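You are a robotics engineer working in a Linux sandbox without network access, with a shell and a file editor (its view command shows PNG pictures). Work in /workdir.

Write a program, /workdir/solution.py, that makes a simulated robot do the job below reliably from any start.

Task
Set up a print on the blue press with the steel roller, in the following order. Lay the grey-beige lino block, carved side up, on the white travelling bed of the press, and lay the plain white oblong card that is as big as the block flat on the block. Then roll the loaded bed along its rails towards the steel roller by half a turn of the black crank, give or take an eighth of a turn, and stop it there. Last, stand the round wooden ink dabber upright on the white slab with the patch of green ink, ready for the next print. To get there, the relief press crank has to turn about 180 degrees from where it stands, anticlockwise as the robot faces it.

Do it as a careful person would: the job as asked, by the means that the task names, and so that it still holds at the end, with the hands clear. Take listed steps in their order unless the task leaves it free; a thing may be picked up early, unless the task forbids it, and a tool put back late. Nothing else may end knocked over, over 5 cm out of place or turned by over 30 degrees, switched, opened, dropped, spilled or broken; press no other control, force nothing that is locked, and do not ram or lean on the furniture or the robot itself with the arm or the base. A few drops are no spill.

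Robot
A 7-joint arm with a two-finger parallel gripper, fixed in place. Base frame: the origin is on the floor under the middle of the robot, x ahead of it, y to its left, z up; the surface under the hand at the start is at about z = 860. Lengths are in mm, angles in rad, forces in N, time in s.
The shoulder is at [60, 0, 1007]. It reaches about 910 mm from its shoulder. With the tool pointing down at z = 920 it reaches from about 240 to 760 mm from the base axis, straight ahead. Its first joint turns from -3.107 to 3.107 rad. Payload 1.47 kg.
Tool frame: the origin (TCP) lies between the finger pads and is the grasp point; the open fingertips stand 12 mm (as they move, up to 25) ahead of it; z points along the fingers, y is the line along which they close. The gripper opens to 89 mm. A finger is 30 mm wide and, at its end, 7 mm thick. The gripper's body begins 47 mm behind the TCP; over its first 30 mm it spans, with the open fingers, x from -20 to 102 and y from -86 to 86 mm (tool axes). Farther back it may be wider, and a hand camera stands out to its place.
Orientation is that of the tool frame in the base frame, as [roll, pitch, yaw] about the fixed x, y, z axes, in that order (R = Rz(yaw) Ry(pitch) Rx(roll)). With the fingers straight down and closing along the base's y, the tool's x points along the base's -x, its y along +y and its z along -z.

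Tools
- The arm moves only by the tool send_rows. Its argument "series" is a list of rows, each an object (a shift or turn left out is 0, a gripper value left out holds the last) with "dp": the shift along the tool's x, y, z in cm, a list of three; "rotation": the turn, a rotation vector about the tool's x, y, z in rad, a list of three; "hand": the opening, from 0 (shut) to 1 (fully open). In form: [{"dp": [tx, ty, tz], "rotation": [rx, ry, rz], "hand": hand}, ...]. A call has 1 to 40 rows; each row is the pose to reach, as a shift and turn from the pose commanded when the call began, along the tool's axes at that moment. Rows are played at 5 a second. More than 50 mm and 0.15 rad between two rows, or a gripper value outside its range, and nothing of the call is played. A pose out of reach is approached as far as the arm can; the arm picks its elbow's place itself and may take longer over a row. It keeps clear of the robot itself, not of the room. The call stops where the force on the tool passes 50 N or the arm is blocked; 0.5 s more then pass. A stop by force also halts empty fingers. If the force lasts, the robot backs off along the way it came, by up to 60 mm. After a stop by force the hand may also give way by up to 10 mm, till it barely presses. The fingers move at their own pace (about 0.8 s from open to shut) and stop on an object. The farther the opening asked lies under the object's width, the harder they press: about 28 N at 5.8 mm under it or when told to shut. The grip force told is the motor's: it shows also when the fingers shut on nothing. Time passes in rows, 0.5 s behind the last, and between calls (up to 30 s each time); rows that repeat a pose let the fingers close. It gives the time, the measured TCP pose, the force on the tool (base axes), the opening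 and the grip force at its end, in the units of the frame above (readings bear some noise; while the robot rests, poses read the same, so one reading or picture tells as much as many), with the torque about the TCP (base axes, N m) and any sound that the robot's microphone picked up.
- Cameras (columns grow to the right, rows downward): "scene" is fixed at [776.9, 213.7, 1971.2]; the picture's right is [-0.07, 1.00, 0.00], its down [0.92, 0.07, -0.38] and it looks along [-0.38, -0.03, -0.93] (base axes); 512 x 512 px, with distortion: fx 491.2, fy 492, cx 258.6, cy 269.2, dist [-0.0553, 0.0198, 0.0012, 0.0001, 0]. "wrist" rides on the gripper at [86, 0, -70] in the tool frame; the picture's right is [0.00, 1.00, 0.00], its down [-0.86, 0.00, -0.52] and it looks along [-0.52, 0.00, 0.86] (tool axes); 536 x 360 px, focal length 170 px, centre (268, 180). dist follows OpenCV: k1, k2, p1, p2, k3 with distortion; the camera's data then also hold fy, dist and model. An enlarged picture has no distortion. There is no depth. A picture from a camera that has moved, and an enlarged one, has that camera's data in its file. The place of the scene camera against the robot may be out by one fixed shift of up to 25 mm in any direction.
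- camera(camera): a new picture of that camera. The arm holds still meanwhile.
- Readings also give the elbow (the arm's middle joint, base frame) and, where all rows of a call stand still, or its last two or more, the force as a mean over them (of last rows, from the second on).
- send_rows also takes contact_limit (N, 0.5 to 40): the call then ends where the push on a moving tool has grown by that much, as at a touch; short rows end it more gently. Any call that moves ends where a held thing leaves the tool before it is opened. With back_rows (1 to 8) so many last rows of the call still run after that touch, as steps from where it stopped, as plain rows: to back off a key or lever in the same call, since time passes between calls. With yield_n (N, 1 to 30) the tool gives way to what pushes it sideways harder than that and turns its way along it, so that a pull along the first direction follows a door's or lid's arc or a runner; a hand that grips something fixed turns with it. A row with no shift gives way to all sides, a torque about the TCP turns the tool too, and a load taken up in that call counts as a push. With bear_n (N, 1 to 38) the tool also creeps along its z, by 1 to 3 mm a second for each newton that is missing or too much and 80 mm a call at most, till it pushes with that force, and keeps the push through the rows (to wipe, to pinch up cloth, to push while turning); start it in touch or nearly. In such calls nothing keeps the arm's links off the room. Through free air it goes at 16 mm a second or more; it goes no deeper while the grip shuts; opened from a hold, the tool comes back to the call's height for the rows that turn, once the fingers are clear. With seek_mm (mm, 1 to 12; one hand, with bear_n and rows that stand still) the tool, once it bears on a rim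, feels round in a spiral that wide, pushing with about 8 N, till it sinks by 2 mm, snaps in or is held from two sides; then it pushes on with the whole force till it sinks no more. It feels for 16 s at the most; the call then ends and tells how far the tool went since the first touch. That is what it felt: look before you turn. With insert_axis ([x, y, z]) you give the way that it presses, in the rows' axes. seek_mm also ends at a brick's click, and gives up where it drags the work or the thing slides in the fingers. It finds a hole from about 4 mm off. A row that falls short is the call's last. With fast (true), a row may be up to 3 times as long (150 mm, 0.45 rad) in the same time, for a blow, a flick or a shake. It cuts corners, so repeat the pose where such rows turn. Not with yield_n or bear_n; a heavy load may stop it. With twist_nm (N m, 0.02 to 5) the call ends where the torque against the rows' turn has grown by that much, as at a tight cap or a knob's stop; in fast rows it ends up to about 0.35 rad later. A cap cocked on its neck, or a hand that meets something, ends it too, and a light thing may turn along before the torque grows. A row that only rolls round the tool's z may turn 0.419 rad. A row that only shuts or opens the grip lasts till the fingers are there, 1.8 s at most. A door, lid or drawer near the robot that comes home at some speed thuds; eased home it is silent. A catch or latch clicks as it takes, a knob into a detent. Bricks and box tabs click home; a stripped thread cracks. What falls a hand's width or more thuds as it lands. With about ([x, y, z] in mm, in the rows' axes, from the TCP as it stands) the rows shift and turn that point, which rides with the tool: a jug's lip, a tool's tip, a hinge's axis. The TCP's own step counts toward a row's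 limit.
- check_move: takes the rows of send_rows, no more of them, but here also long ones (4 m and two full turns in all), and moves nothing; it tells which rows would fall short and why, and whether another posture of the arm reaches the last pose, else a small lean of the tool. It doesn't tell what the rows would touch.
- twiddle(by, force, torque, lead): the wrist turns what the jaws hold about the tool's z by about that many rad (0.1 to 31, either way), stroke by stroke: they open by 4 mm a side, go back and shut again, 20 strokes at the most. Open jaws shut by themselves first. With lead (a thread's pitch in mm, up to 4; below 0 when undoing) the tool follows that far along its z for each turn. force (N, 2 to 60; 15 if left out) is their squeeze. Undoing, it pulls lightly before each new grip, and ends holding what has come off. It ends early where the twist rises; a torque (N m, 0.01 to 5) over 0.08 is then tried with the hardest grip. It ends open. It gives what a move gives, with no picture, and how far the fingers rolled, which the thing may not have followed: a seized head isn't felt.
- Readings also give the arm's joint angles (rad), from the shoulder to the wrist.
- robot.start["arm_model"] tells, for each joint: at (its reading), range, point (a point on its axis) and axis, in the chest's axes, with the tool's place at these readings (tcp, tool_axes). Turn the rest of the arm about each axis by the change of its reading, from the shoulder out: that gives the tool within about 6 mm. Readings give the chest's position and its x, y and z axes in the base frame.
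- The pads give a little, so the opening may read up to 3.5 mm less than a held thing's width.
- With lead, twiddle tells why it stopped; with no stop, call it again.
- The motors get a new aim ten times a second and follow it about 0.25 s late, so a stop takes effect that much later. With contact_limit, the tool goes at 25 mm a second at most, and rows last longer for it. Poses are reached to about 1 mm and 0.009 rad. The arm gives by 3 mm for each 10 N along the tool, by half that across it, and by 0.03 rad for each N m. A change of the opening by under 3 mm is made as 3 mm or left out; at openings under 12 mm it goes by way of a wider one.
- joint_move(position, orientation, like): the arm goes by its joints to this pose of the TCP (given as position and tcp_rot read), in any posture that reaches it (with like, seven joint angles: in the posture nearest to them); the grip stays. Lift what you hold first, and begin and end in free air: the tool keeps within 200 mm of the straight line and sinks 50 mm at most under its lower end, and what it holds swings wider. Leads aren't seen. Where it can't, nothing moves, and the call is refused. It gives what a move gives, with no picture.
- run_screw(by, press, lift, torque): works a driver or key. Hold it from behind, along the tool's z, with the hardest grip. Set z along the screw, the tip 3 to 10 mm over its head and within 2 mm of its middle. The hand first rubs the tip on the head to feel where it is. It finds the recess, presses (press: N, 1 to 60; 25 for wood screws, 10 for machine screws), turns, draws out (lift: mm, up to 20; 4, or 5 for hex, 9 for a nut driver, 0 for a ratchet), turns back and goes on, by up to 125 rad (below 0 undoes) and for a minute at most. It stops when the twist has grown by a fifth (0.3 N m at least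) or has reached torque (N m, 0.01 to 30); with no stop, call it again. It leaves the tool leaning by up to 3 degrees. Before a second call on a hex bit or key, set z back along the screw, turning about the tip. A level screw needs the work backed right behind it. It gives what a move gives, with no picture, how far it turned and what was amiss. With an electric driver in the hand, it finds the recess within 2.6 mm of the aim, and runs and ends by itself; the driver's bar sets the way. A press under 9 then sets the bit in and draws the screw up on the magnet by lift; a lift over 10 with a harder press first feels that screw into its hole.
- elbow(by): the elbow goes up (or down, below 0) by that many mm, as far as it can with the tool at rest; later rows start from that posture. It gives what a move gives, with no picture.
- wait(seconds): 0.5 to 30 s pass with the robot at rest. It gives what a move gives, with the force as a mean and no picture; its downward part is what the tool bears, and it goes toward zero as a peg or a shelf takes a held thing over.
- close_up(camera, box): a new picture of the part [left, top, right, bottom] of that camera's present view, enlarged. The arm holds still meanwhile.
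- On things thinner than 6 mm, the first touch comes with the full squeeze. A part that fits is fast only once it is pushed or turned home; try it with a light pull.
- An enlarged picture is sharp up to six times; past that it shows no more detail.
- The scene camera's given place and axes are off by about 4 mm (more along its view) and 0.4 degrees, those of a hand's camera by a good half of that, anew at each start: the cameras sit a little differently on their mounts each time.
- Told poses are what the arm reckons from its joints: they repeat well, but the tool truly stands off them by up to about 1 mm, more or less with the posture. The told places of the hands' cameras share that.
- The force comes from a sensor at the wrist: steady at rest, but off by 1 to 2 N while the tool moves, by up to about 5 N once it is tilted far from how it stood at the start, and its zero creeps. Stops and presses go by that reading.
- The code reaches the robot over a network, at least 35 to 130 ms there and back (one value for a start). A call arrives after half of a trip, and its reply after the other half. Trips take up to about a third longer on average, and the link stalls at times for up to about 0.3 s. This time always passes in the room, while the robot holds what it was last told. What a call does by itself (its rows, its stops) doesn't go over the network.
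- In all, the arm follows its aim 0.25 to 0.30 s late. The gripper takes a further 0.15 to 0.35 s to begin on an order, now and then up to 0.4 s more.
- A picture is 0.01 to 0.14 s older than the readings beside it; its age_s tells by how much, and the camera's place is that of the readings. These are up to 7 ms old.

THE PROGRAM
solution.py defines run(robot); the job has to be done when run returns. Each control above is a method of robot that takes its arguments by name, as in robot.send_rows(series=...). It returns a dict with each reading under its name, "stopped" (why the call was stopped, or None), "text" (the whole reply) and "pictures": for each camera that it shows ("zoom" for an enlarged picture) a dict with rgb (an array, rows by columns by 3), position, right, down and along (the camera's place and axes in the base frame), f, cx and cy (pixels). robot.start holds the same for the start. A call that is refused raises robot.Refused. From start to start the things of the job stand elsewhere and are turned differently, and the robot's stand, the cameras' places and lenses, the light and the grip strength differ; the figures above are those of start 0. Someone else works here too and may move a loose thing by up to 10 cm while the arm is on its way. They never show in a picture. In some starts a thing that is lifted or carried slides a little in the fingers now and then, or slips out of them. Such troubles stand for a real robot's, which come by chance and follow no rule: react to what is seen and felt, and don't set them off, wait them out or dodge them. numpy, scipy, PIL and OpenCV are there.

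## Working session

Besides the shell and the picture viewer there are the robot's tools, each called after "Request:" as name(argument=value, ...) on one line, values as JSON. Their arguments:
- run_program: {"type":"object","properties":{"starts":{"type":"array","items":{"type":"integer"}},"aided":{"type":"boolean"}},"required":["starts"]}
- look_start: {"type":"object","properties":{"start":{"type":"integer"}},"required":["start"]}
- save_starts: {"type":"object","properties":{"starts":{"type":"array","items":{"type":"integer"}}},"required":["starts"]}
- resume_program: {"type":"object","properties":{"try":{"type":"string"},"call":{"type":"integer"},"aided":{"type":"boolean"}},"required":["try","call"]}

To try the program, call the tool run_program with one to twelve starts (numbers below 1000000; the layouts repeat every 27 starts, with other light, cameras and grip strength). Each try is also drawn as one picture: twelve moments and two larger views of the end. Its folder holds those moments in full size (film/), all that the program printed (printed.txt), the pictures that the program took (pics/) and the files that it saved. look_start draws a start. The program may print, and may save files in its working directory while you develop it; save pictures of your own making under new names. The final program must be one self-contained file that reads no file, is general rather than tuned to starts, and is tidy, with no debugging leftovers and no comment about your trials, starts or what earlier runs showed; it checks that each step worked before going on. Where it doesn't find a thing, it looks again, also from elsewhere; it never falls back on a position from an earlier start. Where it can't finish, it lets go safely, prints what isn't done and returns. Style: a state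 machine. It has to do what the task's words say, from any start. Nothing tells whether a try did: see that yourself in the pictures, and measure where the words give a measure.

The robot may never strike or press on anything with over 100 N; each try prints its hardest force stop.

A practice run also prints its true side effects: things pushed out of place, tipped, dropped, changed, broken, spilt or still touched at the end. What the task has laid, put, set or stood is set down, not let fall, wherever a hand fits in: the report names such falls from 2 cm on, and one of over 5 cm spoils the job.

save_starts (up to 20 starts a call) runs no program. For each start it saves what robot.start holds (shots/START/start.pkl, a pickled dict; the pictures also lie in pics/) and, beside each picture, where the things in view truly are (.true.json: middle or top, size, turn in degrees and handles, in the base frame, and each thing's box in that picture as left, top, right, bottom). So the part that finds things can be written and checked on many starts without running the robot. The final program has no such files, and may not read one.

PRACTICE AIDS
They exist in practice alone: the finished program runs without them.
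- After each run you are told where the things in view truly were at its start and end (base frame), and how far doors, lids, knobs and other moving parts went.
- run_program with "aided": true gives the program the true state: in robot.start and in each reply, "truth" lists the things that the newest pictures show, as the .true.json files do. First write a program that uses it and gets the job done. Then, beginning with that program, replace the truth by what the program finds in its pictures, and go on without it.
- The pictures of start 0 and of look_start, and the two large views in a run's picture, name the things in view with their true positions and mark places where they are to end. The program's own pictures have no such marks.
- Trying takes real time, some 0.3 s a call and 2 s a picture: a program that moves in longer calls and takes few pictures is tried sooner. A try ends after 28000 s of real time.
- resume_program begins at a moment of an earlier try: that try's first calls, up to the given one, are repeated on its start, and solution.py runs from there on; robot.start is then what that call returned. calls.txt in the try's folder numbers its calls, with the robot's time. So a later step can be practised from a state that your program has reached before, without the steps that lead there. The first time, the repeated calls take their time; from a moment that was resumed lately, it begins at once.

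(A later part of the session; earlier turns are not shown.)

```bash
cd /workdir; cat src/a_head.py src/b_arm.py
```

```text
"""Sets up a print: block on the bed, card on the block, half a turn of the crank, dabber on the ink.

The block and the card are too wide and too thin to be picked off the bench, so each is slid part way
over the bench's front edge, pinched by its faces, and hinged down again where it belongs.

Everything is reckoned in the press's frame (mm, rad): the origin lies on the floor under the middle
of the roller, x runs along the rails to the right, y away from the robot and z up.
"""
from collections import Counter, namedtuple
from itertools import product

import cv2
import numpy as np
from scipy.interpolate import RegularGridInterpolator
from scipy.ndimage import gaussian_filter1d
from scipy.spatial.transform import Rotation

rad = np.radians
UP = np.array([0.0, 0.0, 1.0])
QUARTER = np.pi / 2

# The press and the things of the job.
BENCH_Z, BENCH_LEFT = 860.0, -360.0
BED_Z = 946.0
BED_HALF = np.array([120.0, 90.0])
BED_X = -163.0                # middle of the bed while the crank points up
BED_TRAVEL = 28.0             # mm for each rad of the crank
CRANK_Z, CRANK_RADIUS = 980.0, 85.0
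HANDLE_Y, HANDLE_RADIUS = (-175.0, -123.0), 12.0
SHEET_HALF = np.array([60.0, 45.0])
THICKNESS = {"block": 6.0, "card": 0.7}
SLAB_HALF, SLAB_THICKNESS = np.array([65.0, 60.0]), 8.0
DABBER_RADIUS, DABBER_HEIGHT = 23.0, 95.0

# The hand.
FULL_GAP = 89.0
CAMERA = np.array([86.0, 0.0, -70.0])
SIGHT = np.array([-0.225, 0.0, 0.974])       # a line of sight from the camera that clears the fingers well
CHAMFER = rad(33)             # of a fingertip's back
WRIST_LENGTH = 247.0
TRAVEL_Z = 1140.0             # the arm changes its posture at this height

Way = namedtuple("Way", "p R gap")      # a pose of the tool and the opening of the fingers


class Trouble(Exception):
    """A step went amiss; the job looks again and goes on."""


class GiveUp(Exception):
    """The job can't be finished."""


# ---------------------------------------------------------------- geometry

def heading(angle):
    """Level unit vector(s) at that angle from the x axis."""
    angle = np.asarray(angle, float)
    return np.stack([np.cos(angle), np.sin(angle), np.zeros_like(angle)], -1)


def yawed(angle):
    """Rotation matrix (or matrices) about the vertical."""
    x = heading(angle)
    return np.stack([x, np.cross(UP, x), np.broadcast_to(UP, x.shape)], -1)


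def wrap(angle, period=2 * np.pi):
    return (angle + period / 2) % period - period / 2


def apart(a, b):
    """The level distance between two places."""
    return np.hypot(a[0] - b[0], a[1] - b[1])


def at_height(point, z):
    return np.array([point[0], point[1], z], float)


def leaning(course, lean):
    """The turn that swings fingers which point down towards `course`."""
    return Rotation.from_rotvec(lean * heading(course - QUARTER)).as_matrix()


def upright(yaw, lean=0.0):
    """Fingers down and side by side; the camera faces `yaw` and the fingers lean that way."""
    return leaning(yaw, lean) @ yawed(yaw) @ np.diag([1.0, -1.0, -1.0])


def flatwise(yaw, dip, camera_side):
    """One finger over the other, pointing along `yaw` and `dip` below level; camera left (1) or right (-1)."""
    z = np.array([np.cos(dip), 0.0, -np.sin(dip)])
    x = np.array([0.0, camera_side, 0.0])
    return yawed(yaw) @ np.column_stack([x, np.cross(z, x), z])


def shifted(way, by):
    return way._replace(p=way.p + by)


def subdivide(paths, step, turn):
    """Cuts paths of equally many ways into short steps: positions, orientations and gaps, each [path, step]."""
    p, R, gap = (np.array([[way[k] for way in path] for path in paths], float) for k in range(3))
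    out = [(p[:, 0], R[:, 0], gap[:, 0])]
    for i in range(p.shape[1] - 1):
        shift = p[:, i + 1] - p[:, i]
        twist = Rotation.from_matrix(R[:, i].transpose(0, 2, 1) @ R[:, i + 1]).as_rotvec()
        need = max(np.linalg.norm(shift, axis=1).max() / step, np.linalg.norm(twist, axis=1).max() / turn)
        count = max(1, int(np.ceil(need)))
        for t in np.arange(1, count + 1) / count:
            out.append((p[:, i] + t * shift, R[:, i] @ Rotation.from_rotvec(t * twist).as_matrix(),
                        gap[:, i] + t * (gap[:, i + 1] - gap[:, i])))
    return tuple(np.stack(column, 1) for column in zip(*out))


def placed(points, p, R):
    """Points given in the tool's frame [..., n, 3], with the tool at the poses p, R."""
    return points @ np.swapaxes(R, -1, -2) + p[..., None, :]


def outline(pose, half, z):
    """Corners (the first four) and further rim points of rectangles at pose[..., (x, y, yaw)]."""
    rim = np.array([(1, 1), (-1, 1), (-1, -1), (1, -1), (1, 0), (-1, 0),
                    (0.33, 1), (-0.33, 1), (0.33, -1), (-0.33, -1)]) * half
    pose = np.asarray(pose, float)
    middle = np.concatenate([pose[..., :2], np.full(pose.shape[:-1] + (1,), z)], -1)
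    return placed(np.pad(rim, ((0, 0), (0, 1))), middle, yawed(pose[..., 2]))


def handle_point(angle, y):
    """Axis of the crank's handle; the angle runs anticlockwise from the top, as the robot faces it."""
    angle, y = np.broadcast_arrays(angle, y)
    return np.stack([-CRANK_RADIUS * np.sin(angle), y, CRANK_Z + CRANK_RADIUS * np.cos(angle)], -1)


def shortfall(value, wanted, least=0.0):
    """A cost: 0 from `wanted` up, 1 at `least`, and endless below that."""
    return np.where(value < least, np.inf, (np.maximum(wanted - value, 0) / (wanted - least)) ** 2)


# ---------------------------------------------------------------- shapes of the hand and the room

def knuckle_angle(gap):
    return np.arcsin((gap / 2 - 9) / 55)


def tip_length(gap):
    """How far the fingertips stand ahead of the TCP."""
    return 55 * np.cos(knuckle_angle(gap)) - 29.9


def hand_spheres(gap):
    """Centres [..., n, 3] and radii of spheres that fill the hand, bar the very fingertips."""
    gap = np.asarray(gap, float)
    tip, swing = tip_length(gap), knuckle_angle(gap) + rad(27)
    spheres = [(0, 0, -150, 42), (0, 0, -195, 42), (0, 0, -240, 48),
               (-42, 0, -101, 24), (55, 0, -100, 22), (86, 0, -78, 27)]
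    for side in (-1, 1):
        spheres += [(0, side * 27, -72, 27), (0, side * 18, -110, 36),
                    (0, side * (23 + 55 * np.sin(swing)), 55 * np.cos(swing) - 97, 14)]
        spheres += [(x, side * (gap / 2 + 5), tip - back, 9) for x in (-8, 8) for back in (22, 38)]
    centres = np.stack([np.stack(np.broadcast_arrays(x, y, z, gap)[:3], -1) for x, y, z, _ in spheres], -2)
    return centres, np.array([sphere[3] for sphere in spheres], float)


def fingertips(gap):
    """Points that fill the last centimetres of both fingers."""
    return np.array([(x, side * (gap / 2 + part * np.interp(back, (0, 10), (6, 13))), tip_length(gap) - back)
                     for x in np.linspace(-16, 16, 17) for side in (-1, 1)
                     for part in np.linspace(0, 1, 4) for back in np.arange(0, 16, 1.0)])


def pushing_offset(R, gap, ahead, height):
    """From the spot on the ground under the edge that the fingers push along `ahead`, to the TCP.

    The fingers just touch the ground, and the pushed edge reaches up to `height`."""
    points = fingertips(gap) @ R.T
    ground = points[:, 2].min()
    low = points[points[:, 2] <= ground + height]
    front = low[low @ ahead > (low @ ahead).max() - 0.5]
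    return -at_height(front.mean(0), ground)


def box(xs, ys, zs):
    """An upright box as (middle, half sizes, yaw)."""
    ends = np.array([xs, ys, zs], float)
    return ends.mean(1), np.abs(ends[:, 1] - ends[:, 0]) / 2, 0.0


def standing(pose, half, z, height):
    """The box round a thing that rests at the height z; it reaches well down into what bears the thing."""
    return at_height(pose, z + height / 2 - 50), np.array([*half, height / 2 + 50]), pose[2]


def bench(edge):
    """The bench, whose front is at y = `edge`."""
    return box((BENCH_LEFT, 2000), (edge, 190), (0, BENCH_Z))


def crank_boxes(angle):
    x, _, z = handle_point(angle, 0.0)
    reach = HANDLE_RADIUS + 2
    return [box((x - reach, x + reach), (HANDLE_Y[0] - 2, -112), (z - reach, z + reach)),
            box((min(x, 0) - 12, max(x, 0) + 12), (-126, -112), (min(z, CRANK_Z) - 12, max(z, CRANK_Z) + 12))]


def furniture(edge):
    """The press without its crank, and what stands round it."""
    return [box((BENCH_LEFT, 2000), (edge - 30, 190), (0, BENCH_Z - 55)),   # drawers and their handles
            box((-2000, 2000), (158, 600), (0, 1040)),                      # upstand
            box((-2000, 2000), (175, 600), (0, 2500)),                      # wall
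            box((-2000, 2000), (20, 600), (1310, 2500)),                    # shelf
            box((-2000, -385), (-170, 600), (0, 1100)),                     # drying rack
            box((-2000, -370), (80, 600), (0, 1500)),
            box((440, 2000), (-215, 600), (0, 1150)),                       # things farther along the bench
            box((450, 2000), (edge, 600), (0, BENCH_Z + 20)),
            box((-292, 297), (-118, 118), (0, BENCH_Z + 13)),               # foot of the press
            box((-285, 290), (-91, 91), (0, BED_Z)),                        # rails and bed
            box((-30, 30), (-100, 100), (0, 1012)),                         # roller
            box((-50, 50), (-114, -92), (0, 1054)),                         # side frames
            box((-50, 50), (92, 114), (0, 1054))]


def clearance(boxes, points):
    """Distance from each point to the nearest box; below 0 inside one."""
    x, y, z = np.moveaxis(np.asarray(points, np.float32), -1, 0).copy()
    best = np.full(x.shape, 1000, np.float32)
    for middle, half, yaw in boxes:
        (mx, my, mz), (hx, hy, hz) = middle.tolist(), half.tolist()
        a, b = x - mx, y - my
        if yaw:
            cos, sin = float(np.cos(yaw)), float(np.sin(yaw))
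            a, b = cos * a + sin * b, cos * b - sin * a
        a, b, c = np.abs(a) - hx, np.abs(b) - hy, np.abs(z - mz) - hz
        outside = np.sqrt(np.maximum(a, 0) ** 2 + np.maximum(b, 0) ** 2 + np.maximum(c, 0) ** 2)
        best = np.minimum(best, outside + np.minimum(np.maximum(np.maximum(a, b), c), 0))
    return best


def hand_room(boxes, p, R, gap):
    """The distance of the hand, at each of the poses, from the nearest box."""
    centres, radii = hand_spheres(gap)
    return (clearance(boxes, placed(centres, p, R)) - radii).min(-1)


def hand_cost(boxes, p, R, gap, least=2.0):
    """The cost of the hand's nearness to the boxes along the poses [..., step]; endless where it would meet one."""
    centres, radii = hand_spheres(gap)
    points = placed(centres, p, R).astype(np.float32)
    return sum(shortfall((clearance([one], points) - radii).min((-1, -2)), 18.0, least) for one in boxes)


def rod_distance(points, a, b):
    """Distance of points [..., n, 3] from the segment a to b."""
    a, span = a[..., None, :], (b - a)[..., None, :]
    t = np.clip(((points - a) * span).sum(-1) / (span * span).sum(-1), 0, 1)
    return np.linalg.norm(points - a - t[..., None] * span, axis=-1)


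# ---------------------------------------------------------------- the arm

class Kinematics:
    """The arm's model, for many postures at once; `origin` and `axes` place the working frame in the base frame."""

    def __init__(self, start, origin, axes):
        model = start["arm_model"]
        chest = axes.T @ np.array(start["chest axes"]).T
        offset = axes.T @ (np.array(start["chest position"]) - origin)
        self.at = np.array(model["at"])
        self.low, self.high = np.array(model["range"]).T
        self.points = np.array(model["point"]) @ chest.T + offset
        self.axes = np.array(model["axis"]) @ chest.T
        self.axes /= np.linalg.norm(self.axes, axis=1, keepdims=True)
        self.tcp = chest @ model["tcp"] + offset
        self.tool = chest @ np.array(model["tool_axes"]).T
        self.shoulder = self.points[0]
        self.forward = np.arctan2(chest[1, 0], chest[0, 0])
        self.pole = axes.T @ (np.array([-108.0, 163.0, 0.0]) - origin)      # it carries the scene camera

    def chain(self, q):
        """For postures q[n, 7]: a point on each joint's axis, the axes, and the tool's pose."""
        R, t = np.tile(np.eye(3), (len(q), 1, 1)), np.zeros((len(q), 3))
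        points, axes = [], []
        for j in range(7):
            points.append(R @ self.points[j] + t)
            axes.append(R @ self.axes[j])
            R = R @ Rotation.from_rotvec(np.outer(q[:, j] - self.at[j], self.axes[j])).as_matrix()
            t = points[j] - R @ self.points[j]
        return np.stack(points, 1), np.stack(axes, 1), R @ self.tcp + t, R @ self.tool

    def solve(self, q, p, R, rounds):
        """Takes the postures to the poses by the least change; gives them and what they miss by (mm)."""
        lever = 300.0
        for remaining in range(rounds, -1, -1):
            points, axes, tcp, tool = self.chain(q)
            miss = np.hstack([(p - tcp) / lever, Rotation.from_matrix(R @ tool.transpose(0, 2, 1)).as_rotvec()])
            if not remaining:
                return q, np.linalg.norm(miss, axis=1) * lever
            Jt = np.concatenate([np.cross(axes, tcp[:, None] - points) / lever, axes], 2)
            dq = (Jt @ np.linalg.solve(Jt.transpose(0, 2, 1) @ Jt + 2e-3 * np.eye(6), miss[..., None]))[..., 0]
            q = np.clip(q + dq / np.maximum(1, 2 * np.abs(dq).max(1, keepdims=True)), self.low, self.high)

    def guesses(self, p, R):
        """Elbow-up postures [pose, guess, 7] from which to solve for the poses."""
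        reach = p - WRIST_LENGTH * R[:, :, 2] - self.shoulder
        bearing = wrap(np.arctan2(reach[:, 1], reach[:, 0]) - self.forward)
        shapes = np.array([(-swivel, 0.1, swivel, 1.2, 0.0, 1.2, roll)
                           for swivel in (-0.6, 0.0, 0.6) for roll in (-1.8, 1.8)])
        return shapes + bearing[:, None, None] * np.eye(7)[0]

    def room_to_move(self, boxes, q):
        """How far the links stay from the boxes, and the wrist and hand from the rest of the robot."""
        points, axes, tcp, tool = self.chain(q)
        upper, elbow, wrist = points[:, 2], points[:, 3], points[:, 4]
        links = np.stack([wrist - back * axes[:, 4] for back in (0, 90, 180, 270)] + [elbow, upper], 1)
        centres, radii = hand_spheres(FULL_GAP / 2)
        hand = np.concatenate([placed(centres, tcp, tool), wrist[:, None]], 1)
        radii = np.append(radii, 50)
        foot, mast = at_height(self.shoulder, 0), at_height(self.pole, 2000)
        return np.min([clearance(boxes, links).min(1) - 60,
                       (rod_distance(hand, foot, self.shoulder) - radii).min(1) - 70,
                       (rod_distance(hand, self.shoulder, upper) - radii).min(1) - 55,
                       (rod_distance(hand, self.pole, mast) - radii).min(1) - 30,
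                       rod_distance(links, self.pole, mast).min(1) - 90], 0)

    def follow(self, boxes, q, p, R):
        """The cost of following the poses p, R [n, step] from the postures q; endless where it fails."""
        worst, margin, room, jerk = np.zeros(len(q)), np.full(len(q), np.inf), np.full(len(q), np.inf), 0.0
        for i in range(p.shape[1]):
            before = q
            q, miss = self.solve(q, p[:, i], R[:, i], 3)
            worst = np.maximum(worst, miss)
            jerk = np.maximum(jerk, np.abs(q - before).max(1))
            margin = np.minimum(margin, np.minimum(q - self.low, self.high - q).min(1))
            room = np.minimum(room, self.room_to_move(boxes, q))
        return (shortfall(-worst, -0.2, -1.5) + 2 * shortfall(margin, 0.5, 0.05) + 3 * shortfall(room, 50)
                + shortfall(-jerk, -0.3, -0.8))

    def swings_are_clear(self, boxes, q_from, q_to):
        """Whether the joints can go straight between the postures [n, 7], without straying or coming too near."""
        q = np.linspace(*np.broadcast_arrays(q_from, q_to), 24)
        _, _, tcp, tool = self.chain(q.reshape(-1, 7))
        room = np.minimum(self.room_to_move(boxes, q.reshape(-1, 7)), hand_room(boxes, tcp, tool, FULL_GAP) - 15)
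        room, tcp = room.reshape(len(q), -1), tcp.reshape(len(q), -1, 3).swapaxes(0, 1)
        stray = rod_distance(tcp, tcp[:, 0], tcp[:, -1] + 1e-3).max(1)
        sink = np.minimum(tcp[:, 0, 2], tcp[:, -1, 2]) - tcp[..., 2].min(1)
        return (room.min(0) > np.minimum(np.minimum(room[0], room[-1]) - 5, 0)) & (stray < 170) & (sink < 40)


class Arm:
    """Moves the robot, in the working frame."""

    def __init__(self, robot):
        self.robot, self.reply, self.gap = robot, robot.start, FULL_GAP
        self.camera_error = np.zeros(6)        # the shift and turn of the hand's camera from its told place
        self.set_frame(np.zeros(3), np.eye(3))

    def set_frame(self, origin, axes):
        self.origin, self.axes = origin, axes
        self.model = Kinematics(self.robot.start, origin, axes)

    def move_frame(self, pose):
        self.set_frame(self.origin + self.axes @ at_height(pose, 0), self.axes @ yawed(pose[2]))

    @property
    def here(self):
        R = Rotation.from_euler("xyz", self.reply["tcp_rot"]).as_matrix()
        return Way(self.axes.T @ (np.array(self.reply["position"]) - self.origin), self.axes.T @ R, self.gap)

    @property
    def posture(self):
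        return np.array(self.reply["joint angles"])

    @property
    def holding(self):
        return self.gap == 0 and self.reply["finger_gap"] > 0.3

    def overhead(self, way):
        """The pose from which `way` is approached: high, nearly upright, in front of the shelf, well in reach."""
        axis, excess = np.cross(UP, way.R[:, 2]), max(np.arccos(np.clip(-way.R[2, 2], -1, 1)) - rad(25), 0.0)
        R = Rotation.from_rotvec(excess * axis / max(np.linalg.norm(axis), 1e-6)).as_matrix() @ way.R
        p = np.array([way.p[0], np.clip(way.p[1], -340.0, -190.0), np.clip(way.p[2], TRAVEL_Z, TRAVEL_Z + 100)])
        reach = p - WRIST_LENGTH * R[:, 2] - self.model.shoulder
        beyond = np.hypot(*reach[:2]) / np.sqrt(630.0 ** 2 - reach[2] ** 2)
        return Way(p - at_height(reach, 0) * max(1 - 1 / beyond, 0), R, way.gap)

    def rows(self, ways):
        p0, R0, _ = self.here
        return [{"dp": (R0.T @ (p - p0) / 10).tolist(),
                 "rotation": Rotation.from_matrix(R0.T @ R).as_rotvec().tolist(),
                 "hand": float(np.clip(gap / FULL_GAP, 0, 1))} for p, R, gap in ways]

    def try_move(self, ways, step=30.0, turn=0.12, slack=8.0, **options):
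        """Goes through the ways. Gives None on arrival, else why it stopped."""
        steps = [Way(*way) for way in zip(*(part[0, 1:] for part in subdivide([[self.here, *ways]], step, turn)))]
        while steps:
            batch, steps = steps[:38], steps[38:]
            self.reply = self.robot.send_rows(series=self.rows(batch + batch[-1:] * 2), **options)
            self.gap = batch[-1].gap
            if self.reply["stopped"]:
                if batch[0].gap != batch[-1].gap:
                    self.gap = self.reply["finger_gap"]
                return self.reply["stopped"]
            if "out of reach" in self.reply["text"] or np.linalg.norm(self.here.p - batch[-1].p) > slack:
                return "the arm fell short"
        return None

    def move(self, ways, **options):
        stopped = self.try_move(ways, **options)
        if stopped:
            raise Trouble(stopped)

    def grip(self, gap):
        self.reply = self.robot.send_rows(series=[{"hand": gap / FULL_GAP}] * 3)
        self.gap = gap

    def feel_down(self, expected, beyond, force):
        """Sinks until it touches, at most `beyond` under the expected height of the TCP; tells whether it did."""
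        while True:
            start = self.here
            stopped = self.try_move([start._replace(p=at_height(start.p, expected - beyond))],
                                    step=2.0, contact_limit=force)
            if stopped and "changed" not in stopped:
                raise Trouble(stopped)
            z = self.here.p[2]
            if not stopped or z < expected + 2.5 or z > start.p[2] - 1.5:      # an early touch is felt twice
                return bool(stopped)

    def scrape(self, ways, free_force):
        """Goes along the ways bearing lightly on the surface; `free_force` is the reading in free air."""
        press = {"bear_n": float(max(1.0, free_force + 2.5)), "insert_axis": (-self.here.R[2]).tolist()}
        self.move([self.here], **press)
        level = (self.here.p - ways[0].p)[2] * UP
        self.move([shifted(way, level) for way in ways[1:]], step=8.0, turn=0.08, **press)

    def swing(self, way, posture):
        """Goes to the pose by the joints; tells whether it got there."""
        try:
            self.reply = self.robot.joint_move(
                position=(self.axes @ way.p + self.origin).tolist(),
                orientation=Rotation.from_matrix(self.axes @ way.R).as_euler("xyz").tolist(), like=posture.tolist())
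        except self.robot.Refused:
            return False
        if self.reply["stopped"]:
            raise Trouble(self.reply["stopped"])
        return np.linalg.norm(self.here.p - way.p) < 10

    def swing_round(self, boxes, way, posture):
        """Like swing, but by way of a further posture where the direct way isn't free."""
        model = self.model
        if model.swings_are_clear(boxes, self.posture[None], posture)[0] and self.swing(way, posture):
            return True
        scatter = np.random.default_rng(0).normal(size=(300, 7)) * (0.5, 0.5, 0.3, 0.5, 0.5, 0.5, 0.6)
        vias = np.clip((self.posture + posture) / 2 + scatter, model.low + 0.2, model.high - 0.2)
        room = model.room_to_move(boxes, vias)
        clear = model.swings_are_clear(boxes, self.posture, vias) & model.swings_are_clear(boxes, vias, posture)
        _, _, tcp, tool = model.chain(vias)
        clear &= (room > 20) & (hand_room(boxes, tcp, tool, FULL_GAP) > 50) & (tcp[:, 1] < -150)
        for k in sorted(np.flatnonzero(clear), key=lambda k: np.abs(scatter[k]).sum() - min(room[k], 100) / 40)[:3]:
            if self.swing(Way(tcp[k], tool[k], self.gap), vias[k]):
                return model.swings_are_clear(boxes, self.posture[None], posture)[0] and self.swing(way, posture)
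        return False

    def rank(self, boxes, paths, costs, most=60):
        """How the arm can follow the paths from overhead and back, best first: (cost, index, first posture)."""
        paths = [[self.overhead(path[0]), *path, self.overhead(path[-1])] for path in paths]
        p, R, gap = subdivide(paths, 20.0, 0.2)
        costs = np.asarray(costs, float) + 2 * hand_cost(boxes, p, R, gap)
        free = [i for i in np.argsort(costs)[:most] if np.isfinite(costs[i])]
        if not free:
            return []
        p, R, _ = subdivide([paths[i] for i in free], 45.0, 0.25)
        guesses = self.model.guesses(p[:, 0], R[:, 0])
        owner = np.repeat(np.arange(len(free)), guesses.shape[1])
        q, miss = self.model.solve(guesses.reshape(-1, 7), p[owner, 0], R[owner, 0], 30)
        q, owner = q[miss < 1], owner[miss < 1]
        if not len(q):
            return []
        index = np.array(free)[owner]
        total = (costs[index] + self.model.follow(boxes, q, p[owner], R[owner])
                 + 0.05 * np.abs(q - self.posture).sum(1) + 0.15 * np.abs(q[:, [2, 4]]).sum(1) + (q[:, 5] < 0))
        return [(total[k], index[k], q[k]) for k in np.argsort(total) if np.isfinite(total[k])]

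    def approach(self, boxes, paths, costs):
        """Goes to the start of the best path that the arm can follow. Gives its index, or None."""
        for _, index, posture in self.rank(boxes, paths, costs)[:8]:
            path, above = paths[index], self.overhead(paths[index][0])
            if not self.swing_round(boxes, above, posture):
                continue
            p, R, _ = subdivide([[above, *path]], 45.0, 0.25)
            if (np.isfinite(self.model.follow(boxes, self.posture[None], p, R)[0])
                    and "every row is in reach" in self.robot.check_move(series=self.rows(path))["text"]):
                self.move(path[:1])
                return index
        return None
```

```bash
cd /workdir; cat src/e_job.py
```

```text
# ---------------------------------------------------------------- the job

STEPS = ("the block is not laid on the bed", "the card is not laid on the block",
         "the crank is not turned by half a turn", "the dabber does not stand on the slab")
MOST_VISITS = {"slide_sheet": 12, "lay_sheet": 9, "square_sheet": 7, "turn_crank": 4, "move_dabber": 5, "recover": 8}
BLOCK_SHIFT = -5.0            # the block lies a little left of the bed's middle, to stay short of the roller
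CARD_SHORT = 1.5              # the card is laid this much short, so that any error is on the near side
GRIP_HEIGHT = 72.0            # on the dabber, over its foot


class Job:
    """A state machine: each state is a method that gives the next one, and the last gives None."""

    def __init__(self, robot):
        self.robot, self.arm = robot, Arm(robot)
        self.step = 0                    # index into STEPS
        self.visits = Counter()
        self.places = {}                 # name: (x, y, yaw) as last seen
        self.levels = {}                 # name: height of what the thing rests on
        self.doubts = {}                 # name: the pose at which it last seemed to have moved
        self.edge = -420.0               # y of the front of the bench; provisional until it is seen
        self.crank = self.crank_start = self.bed_x = self.chart = self.pinch = None

    def run(self):
        state = self.find_press
        try:
            while state:
                self.visits[self.step, state.__name__] += 1
                if self.visits[self.step, state.__name__] > MOST_VISITS.get(state.__name__, np.inf):
                    raise GiveUp("too many tries")
                try:
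                    state = state()
                except (Trouble, self.robot.Refused) as trouble:
                    print(f"{state.__name__}: {trouble}")
                    state = self.recover
        except GiveUp as reason:
            try:
                self.let_go()
            except (Trouble, self.robot.Refused) as trouble:
                print(f"The hand could not be drawn back: {trouble}")
            print(f"Not finished ({reason}): " + "; ".join(STEPS[self.step:]) + ".")

    # ---- what is known of the room

    @property
    def sheet(self):
        return ("block", "card")[self.step]

    def loose_boxes(self, without=None):
        shapes = {"block": [(SHEET_HALF, THICKNESS["block"])], "card": [(SHEET_HALF, THICKNESS["card"])],
                  "slab": [(SLAB_HALF, SLAB_THICKNESS)], "dabber": [((22, 22), 25.0), ((13, 13), DABBER_HEIGHT + 1)]}
        return [standing(pose, half, self.levels[name], height) for name, pose in self.places.items()
                if name != without for half, height in shapes[name]]

    def fixed_boxes(self):
        angles = np.arange(0, 2 * np.pi, 0.5) if self.crank is None else [self.crank]
        return furniture(self.edge) + [one for angle in angles for one in crank_boxes(angle)]

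    def boxes(self, without=None):
        return [bench(self.edge)] + self.fixed_boxes() + self.loose_boxes(without)

    def approach(self, paths, costs, purpose, boxes=None):
        """Rises, and goes to the start of the best of the paths; gives its index."""
        self.rise()
        index = self.arm.approach(boxes or self.boxes(), paths, costs)
        if index is None:
            raise Trouble(f"no way for the arm to {purpose}")
        return index

    def rise(self):
        """Takes the hand up to travelling height by the roomiest way."""
        here = self.arm.here
        if here.p[2] > TRAVEL_Z - 30 and here.p[1] < -180:
            return
        paths = [[here] * 4 + [self.arm.overhead(here)]]
        for back, front, up in product((0.0, 40.0), (0.0, 60.0, 130.0), (12.0, 70.0)):
            first = shifted(here, 12 * UP - back * here.R[:, 2])
            second = shifted(first, (0, -min(front, max(first.p[1] + 340, 0)), 0))
            paths.append([here, first, second, shifted(second, up * UP), self.arm.overhead(second)])
        p, R, gap = subdivide(paths, 15.0, 0.15)
        crowding = (np.maximum(25 - hand_room(self.boxes(), p, R, gap), 0) ** 2).sum(1)
        detour = np.linalg.norm(np.diff(p, axis=1), axis=2).sum(1)
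        strain = self.arm.model.follow([], np.tile(self.arm.posture, (len(paths), 1)), p[:, 3:], R[:, 3:])
        self.arm.move(paths[np.argmin(crowding + detour + 100 * np.minimum(strain, 20))][1:], slack=30.0)

    # ---- the states that take stock

    def find_press(self):
        """Finds the press roughly, from afar, and makes its frame the working one."""
        arm = self.arm
        for turn in (-0.7, -0.7, 0.0):
            views = [View(self.robot.camera(camera="scene")["pictures"]["scene"], arm, from_wrist=False), self.view()]
            pose, match = spot_press(views, around(arm.model.shoulder, 1000), 12.0, rad(np.arange(0, 360, 5)))
            if match > 0.4:
                arm.move_frame(pose)
                return self.measure_press
            posture = arm.posture + turn * np.eye(7)[0]
            _, _, tcp, tool = arm.model.chain(posture[None])
            arm.swing(Way(tcp[0], tool[0], arm.gap), posture)
        raise GiveUp("the press is nowhere to be seen")

    def measure_press(self):
        """Views the press from three sides, to set the working frame exactly and to true up the hand's camera."""
        views = [self.look(np.array([x, y, BED_Z]), turn, distance) for x, y, turn, distance in
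                 ((0, -140, 0.0, 330.0), (-150, -60, 1.6, 290.0), (-180, -60, -1.6, 290.0))]
        pose, error, support = fit_press(views, spot_press(views, around((0, 0), 60), 3.0, rad(np.arange(-8, 9)))[0])
        if support < 0.65:
            raise Trouble("the press can't be made out")
        self.arm.move_frame(pose)
        self.arm.camera_error += error
        self.locate_crank()
        self.crank_start = self.crank
        return self.survey_bench

    def survey_bench(self):
        """Finds the bench's edge and all that lies on the bench."""
        for x, turn in ((30, 0.0), (-100, 0.6), (150, -0.6)):
            view = self.look(np.array([x, -250.0, BENCH_Z]), turn, 400.0)
            edge = spot_bench_edge(view, self.wood(view), (BENCH_LEFT + 30, 400), (-480, -260))
            if edge is not None:
                break
        else:
            raise GiveUp("the bench's edge can't be made out")
        self.edge = edge
        self.notice(view)
        for name in LOOKS:
            if name not in self.places and not self.locate_on_bench(name):
                raise GiveUp(f"the {name} is nowhere to be seen")
        return self.find_sheet

    # ---- the states of a sheet

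    def find_sheet(self):
        name = self.sheet
        self.locate_sheet(name)
        if self.levels[name] > BENCH_Z:
            return self.check_sheet
        over_edge = any(Pinch.is_possible(self.places[name], self.edge, side) for side in (1, -1))
        return self.lay_sheet if over_edge else self.slide_sheet

    def push_paths(self, planner, push):
        """The hand's paths for a push, in every stance and with several ways in and out, and their costs."""
        side, bend, length = push
        track, paths, costs = push_track(self.places[planner.name], side, bend, length, 9), [], []
        for stance in STANCES:
            cost = planner.stance_cost(stance, track, side, bend)
            stroke = [Way(p, R, stance.gap) for p, R in zip(*stance.poses(planner.name, track, side, bend))]
            off = shifted(stroke[-1], 3 * UP - 5 * heading(track[-1, 2] + side * QUARTER))
            first, midway, last = (shifted(way, 12 * UP) for way in (stroke[0], stroke[5], off))
            from_above = [[way, way, shifted(way, 15 * UP - 35 * way.R[:, 2])] for way in (first, last)]
            from_front = [[way, way, shifted(way, (0, min(-310 - way.p[1], 0), 0))] for way in (first, last)]
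            ways_in = (from_above[0], from_front[0], [first, midway, from_front[1][2]])
            for (k, way_in), (m, way_out) in product(enumerate(ways_in), enumerate((from_above[1], from_front[1]))):
                paths.append([*way_in[::-1], *stroke, off, *way_out])
                costs.append(cost + 0.1 * (k + m))
        return paths, costs

    def slide_sheet(self):
        """Makes the first push of a plan that brings the sheet over the bench's edge."""
        name, arm = self.sheet, self.arm
        self.rise()
        self.chart = self.chart or EdgeChart(arm, [bench(self.edge)] + self.fixed_boxes(), self.edge,
                                             np.array([self.bed_x + BLOCK_SHIFT, 0.0, BED_Z]))
        planner = SlidePlanner(name, self.fixed_boxes(), self.loose_boxes(name), self.edge, self.chart)
        for push in planner.plan(self.places[name])[:25]:
            paths, costs = self.push_paths(planner, push)
            index = arm.approach(self.boxes(name), paths, costs)
            if index is not None:
                break
        else:
            raise Trouble(f"no push brings the {name} to the edge")
        way_in, stroke, way_out = paths[index][:3], paths[index][3:-4], paths[index][-4:]
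        arm.move(way_in[1:])
        free_force = arm.reply["ft_force"][2]
        landed = arm.feel_down(stroke[0].p[2], 5.0, 3.0) and arm.here.p[2] < stroke[0].p[2] + 3.5
        if self.has_moved(name) or not landed:
            arm.move(way_in[::-1])
            return self.find_sheet
        arm.scrape(stroke, free_force)
        self.places[name] = slid(self.places[name], *push)
        arm.move(way_out)
        return self.find_sheet

    def sheet_target(self):
        """Where the sheet belongs, and the height of what it lies on there."""
        if self.sheet == "block":
            return np.array([self.bed_x + BLOCK_SHIFT, 0.0, 0.0]), BED_Z
        x, y, yaw = self.places["block"]
        return np.array([x, y, wrap(yaw, np.pi)]), BED_Z + THICKNESS["block"]

    def lay_sheet(self):
        """Pinches the sheet at the bench's edge, carries it to the bed and lays it down."""
        name, arm = self.sheet, self.arm
        pose, (target, level), boxes = self.places[name], self.sheet_target(), self.boxes(name)
        end_course = target[2] + QUARTER
        end = at_height(target, level) - CARD_SHORT * (name == "card") * heading(end_course)
        transfers, costs = [], []
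        for side, lane, rise, dip in product((1, -1), (-270.0, -215.0), (22.0, 118.0), (LAY_DIP, rad(65))):
            if Pinch.is_possible(pose, self.edge, side):
                transfers.append(Transfer(name, pose, self.edge, end, end_course, side, lane, BENCH_Z + rise, dip))
                costs.append(2 * shortfall(transfers[-1].sheet_room(boxes), 20.0, 6.0)
                             + rise / 100 + 0.5 * (dip > LAY_DIP))
        self.rise()
        index = arm.approach(boxes, [transfer.path for transfer in transfers], costs)
        if index is None:
            if self.chart:
                self.chart.failures.append(pose)
            return self.slide_sheet
        pinch, down, lift, carry = (getattr(transfers[index], part) for part in ("pinch", "down", "lift", "carry"))
        arm.move(down[1:])
        if self.has_moved(name):
            arm.move(down[::-1])
            return self.find_sheet
        arm.move(lift, step=8.0)
        arm.grip(0.0)
        if not arm.holding:
            arm.move(lift[-3::-1], step=10.0)
            arm.move(down[::-1])
            return self.find_sheet
        self.pinch = pinch
        del self.places[name]
        arm.move(carry, step=25.0)
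        self.put_sheet_down(end, end_course)
        self.places[name], self.levels[name] = target, level
        return self.find_sheet

    def put_sheet_down(self, middle, course):
        """Feels for the support with the sheet's far edge, then lowers the near edge and draws the fingers out."""
        arm, pinch = self.arm, self.pinch
        if not arm.holding:
            raise Trouble("the sheet is no longer in the fingers")
        expected = pinch.held(middle, course, LAY_DIP).p[2]
        if not arm.feel_down(expected, 12.0, 1.5):
            raise Trouble("the sheet found no support")
        early = arm.here.p[2] - expected
        pinch.depth = np.clip(pinch.depth - early / np.sin(LAY_DIP), 3.0, 42.0)
        touch = pinch.held(middle, course, LAY_DIP)
        arm.move([shifted(arm.here, 4 * UP), shifted(touch, 4 * UP), shifted(touch, 0.5 * UP)], step=8.0)
        self.pinch = None
        arm.move(pinch.let_down(middle, course), step=6.0)

    def misfit(self):
        """For the side where the sheet stands farthest over its place: how far, the way to push, and where."""
        target, _ = self.sheet_target()
        corners = (outline(self.places[self.sheet], SHEET_HALF, 0.0)[:4] - at_height(target, 0))
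        worst = []
        for side in range(4):
            course = target[2] + side * QUARTER
            over, left = -corners @ heading(course) - SHEET_HALF[side % 2], corners @ heading(course + QUARTER)
            a, b = np.argsort(-over)[:2]
            turn = (over[a] - over[b]) / (left[a] - left[b])
            room = SHEET_HALF[1 - side % 2] - 18
            lever = np.clip(1500 * turn / max((over[a] + over[b]) / 2, 1.0), -room, room)
            spot = (at_height(target, BED_Z) - SHEET_HALF[side % 2] * heading(course)
                    + ((left[a] + left[b]) / 2 + lever) * heading(course + QUARTER))
            worst.append((over[a], course, spot))
        return max(worst, key=lambda entry: entry[0])

    def check_sheet(self):
        squared = self.visits[self.step, "square_sheet"]
        if self.misfit()[0] > {"block": 14.0, "card": 5.0}[self.sheet] + max(0, 2.5 * (squared - 2)):
            return self.square_sheet
        self.step += 1
        return self.find_sheet if self.step == 1 else self.find_crank

    def square_sheet(self):
        """Pushes the side that stands over back to where it belongs, with shut fingers."""
        arm, (over, course, spot) = self.arm, self.misfit()
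        ahead = heading(course)
        hands = [(leaning(course + QUARTER, aside) @ leaning(course, CHAMFER * (k % 2) - overhang)
                  @ upright(course + k * QUARTER), 1.5 * abs(aside) + 2.5 * overhang + 0.3 * (k % 2 == 0))
                 for aside, overhang, k in product(rad([0, -18, 18, -32, 32]), rad([4, 12, 20]), range(4))]
        paths = []
        for R, _ in hands:
            end = Way(spot + 1.5 * UP + pushing_offset(R, 0.0, ahead, 5.0) + 2.5 * ahead, R, 0.0)
            start = shifted(end, -(over + 2.5 + RUN_UP) * ahead)
            above = shifted(start, 40 * UP)
            paths.append([above, start, end, shifted(end, -6 * ahead), above])
        index = self.approach(paths, [cost for _, cost in hands], f"square the {self.sheet}", self.boxes(self.sheet))
        above, start, *stroke = paths[index]
        arm.move([shifted(start, 14 * UP)])
        touched = arm.feel_down(start.p[2] - 1.5, 4.0, 3.0)
        rise = (arm.here.p - start.p)[2]
        if touched and rise > 2.5:
            raise Trouble("the fingers came down on something")
        level = (1.5 + rise if touched else 0.0) * UP
        arm.move([shifted(way, level) for way in [start, *stroke[:2]]], step=3.0)
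        arm.move([above])
        return self.find_sheet

    # ---- the crank

    def find_crank(self):
        self.locate_crank()
        if abs(self.crank - self.crank_start - np.pi) > rad(15):
            return self.turn_crank
        self.step += 1
        return self.find_dabber

    def turn_crank(self):
        """Takes the handle between the fingers and leads it round its circle."""
        arm, goal = self.arm, self.crank_start + np.pi
        circle = handle_point(np.linspace(self.crank, goal, 31), HANDLE_Y[0] + 20)
        hands = [(upright(-QUARTER, -rad(lean)), lean / 100) for lean in (20, 30, 40)]
        hands += [(upright(QUARTER, rad(lean)), lean / 100) for lean in (50, 60, 68)]
        paths = []
        for R, _ in hands:
            ways = [Way(point - 6 * R[:, 2], R, 2 * HANDLE_RADIUS) for point in circle]
            first, last = ways[0]._replace(gap=56.0), ways[-1]._replace(gap=44.0)
            before, after = shifted(first, -65 * R[:, 2]), shifted(last, -45 * R[:, 2] - (0, 35, 0))
            clear = shifted(after, (0, -30, 60))
            paths.append([before, first, *ways, last, after, clear])
        boxes = [bench(self.edge), box((-14, 14), (-126, -112), (CRANK_Z - 14, CRANK_Z + 14))]
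        index = self.approach(paths, [cost for _, cost in hands], "turn the crank",
                              boxes + furniture(self.edge) + self.loose_boxes())
        _, first, *ways, last, after, clear = paths[index]
        arm.move([first], step=15.0)
        arm.grip(2 * HANDLE_RADIUS - 3)
        stopped = None
        if arm.reply["finger_force"] > 5:
            stopped = arm.try_move([way._replace(gap=arm.gap) for way in ways[1:]], step=12.0, slack=20.0)
        arm.grip(last.gap)
        arm.move([shifted(arm.here, after.p - last.p), shifted(arm.here, clear.p - last.p)], slack=25.0)
        if stopped:
            print(f"turn_crank: {stopped}")
        return self.find_crank

    # ---- the dabber

    def find_dabber(self):
        self.locate_dabber()
        if self.levels["dabber"] > BENCH_Z and apart(self.places["dabber"], self.places["slab"]) < 20:
            self.step += 1
            return self.finish
        return self.move_dabber

    def dabber_track(self):
        """The places of the TCP as it carries the dabber: low over the bench, then up and over the slab."""
        source = at_height(self.places["dabber"], self.levels["dabber"] + GRIP_HEIGHT)
        goal = at_height(self.places["slab"], BENCH_Z + SLAB_THICKNESS + GRIP_HEIGHT)
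        low, high = source[2] + 7, goal[2] + 26
        corner = source if apart(source, goal) < 170 else np.array([source[0], min(source[1], -225.0), 0.0])
        near = goal + (corner - goal) * min(125.0 / apart(corner, goal), 1.0)
        return [source, *(at_height(point, low) for point in (source, corner, near)),
                at_height(near, high), at_height(goal, high), goal]

    def move_dabber(self):
        """Takes the dabber by its handle, carries it to the slab and stands it on the ink."""
        arm, track = self.arm, self.dabber_track()
        outward = np.arctan2(*(track[-1] - arm.model.shoulder)[1::-1])
        self.rise()
        for lean in rad([12, 28, 42, 55]):
            paths, costs = [], []
            for facing, start, turn in product((0, np.pi), rad(np.arange(-30, 181, 35)), (0, -0.5, 0.5)):
                first, last = (upright(course + facing, lean * np.cos(facing)) for course in (start, outward + turn))
                ways = [Way(p, R, gap) for p, R, gap in zip(track, [first] * 3 + [last] * 4, [60.0] + [0.0] * 5 + [60.0])]
                before, after = (shifted(way, -55 * way.R[:, 2] + 30 * UP) for way in (ways[0], ways[-1]))
                paths.append([before, *ways, after])
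                costs.append(0.3 * abs(start - outward - turn) + 0.3 * abs(turn) + 0.1 * facing)
            index = arm.approach(self.boxes("dabber"), paths, costs)
            if index is not None:
                break
        else:
            raise Trouble("no way for the arm to move the dabber")
        before, take, *carry, over, put, after = paths[index]
        if self.has_moved("dabber"):
            return self.find_dabber
        arm.move([take], step=15.0)
        arm.grip(0.0)
        if not arm.holding:
            arm.move([take, before])
            return self.find_dabber
        del self.places["dabber"]
        arm.move(carry, step=25.0)
        if self.has_moved("slab"):
            raise Trouble("the slab has been moved")
        arm.move([over], step=25.0)
        if not arm.holding or not arm.feel_down(put.p[2], 14.0, 3.0):
            raise Trouble("the dabber didn't come down on the slab")
        arm.move([shifted(arm.here, 0.8 * UP)])
        arm.grip(put.gap)
        self.places["dabber"], self.levels["dabber"] = self.places["slab"], BENCH_Z + SLAB_THICKNESS
        arm.move([shifted(arm.here, after.p - put.p)], step=20.0)
        return self.find_dabber

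    # ---- mishaps and the end

    def let_go(self):
        """Sets down whatever is in the fingers and draws the hand back."""
        arm = self.arm
        if arm.holding:
            arm.feel_down(BENCH_Z + 10, 0.0, 2.0)
        self.pinch = None
        arm.grip(max(arm.gap, 44.0))
        if arm.here.p[2] < TRAVEL_Z - 60:
            arm.try_move([shifted(arm.here, -35 * arm.here.R[:, 2] + 10 * UP)], step=10.0)
        self.rise()

    def recover(self):
        self.let_go()
        if self.crank_start is None:
            return self.find_press
        if not self.step:
            return self.survey_bench
        return (self.find_sheet, self.find_sheet, self.find_crank, self.find_dabber, self.finish)[self.step]

    def finish(self):
        self.rise()
        print("Done: the block and the card lie on the bed, the crank is turned and the dabber stands on the ink.")
        return None
```

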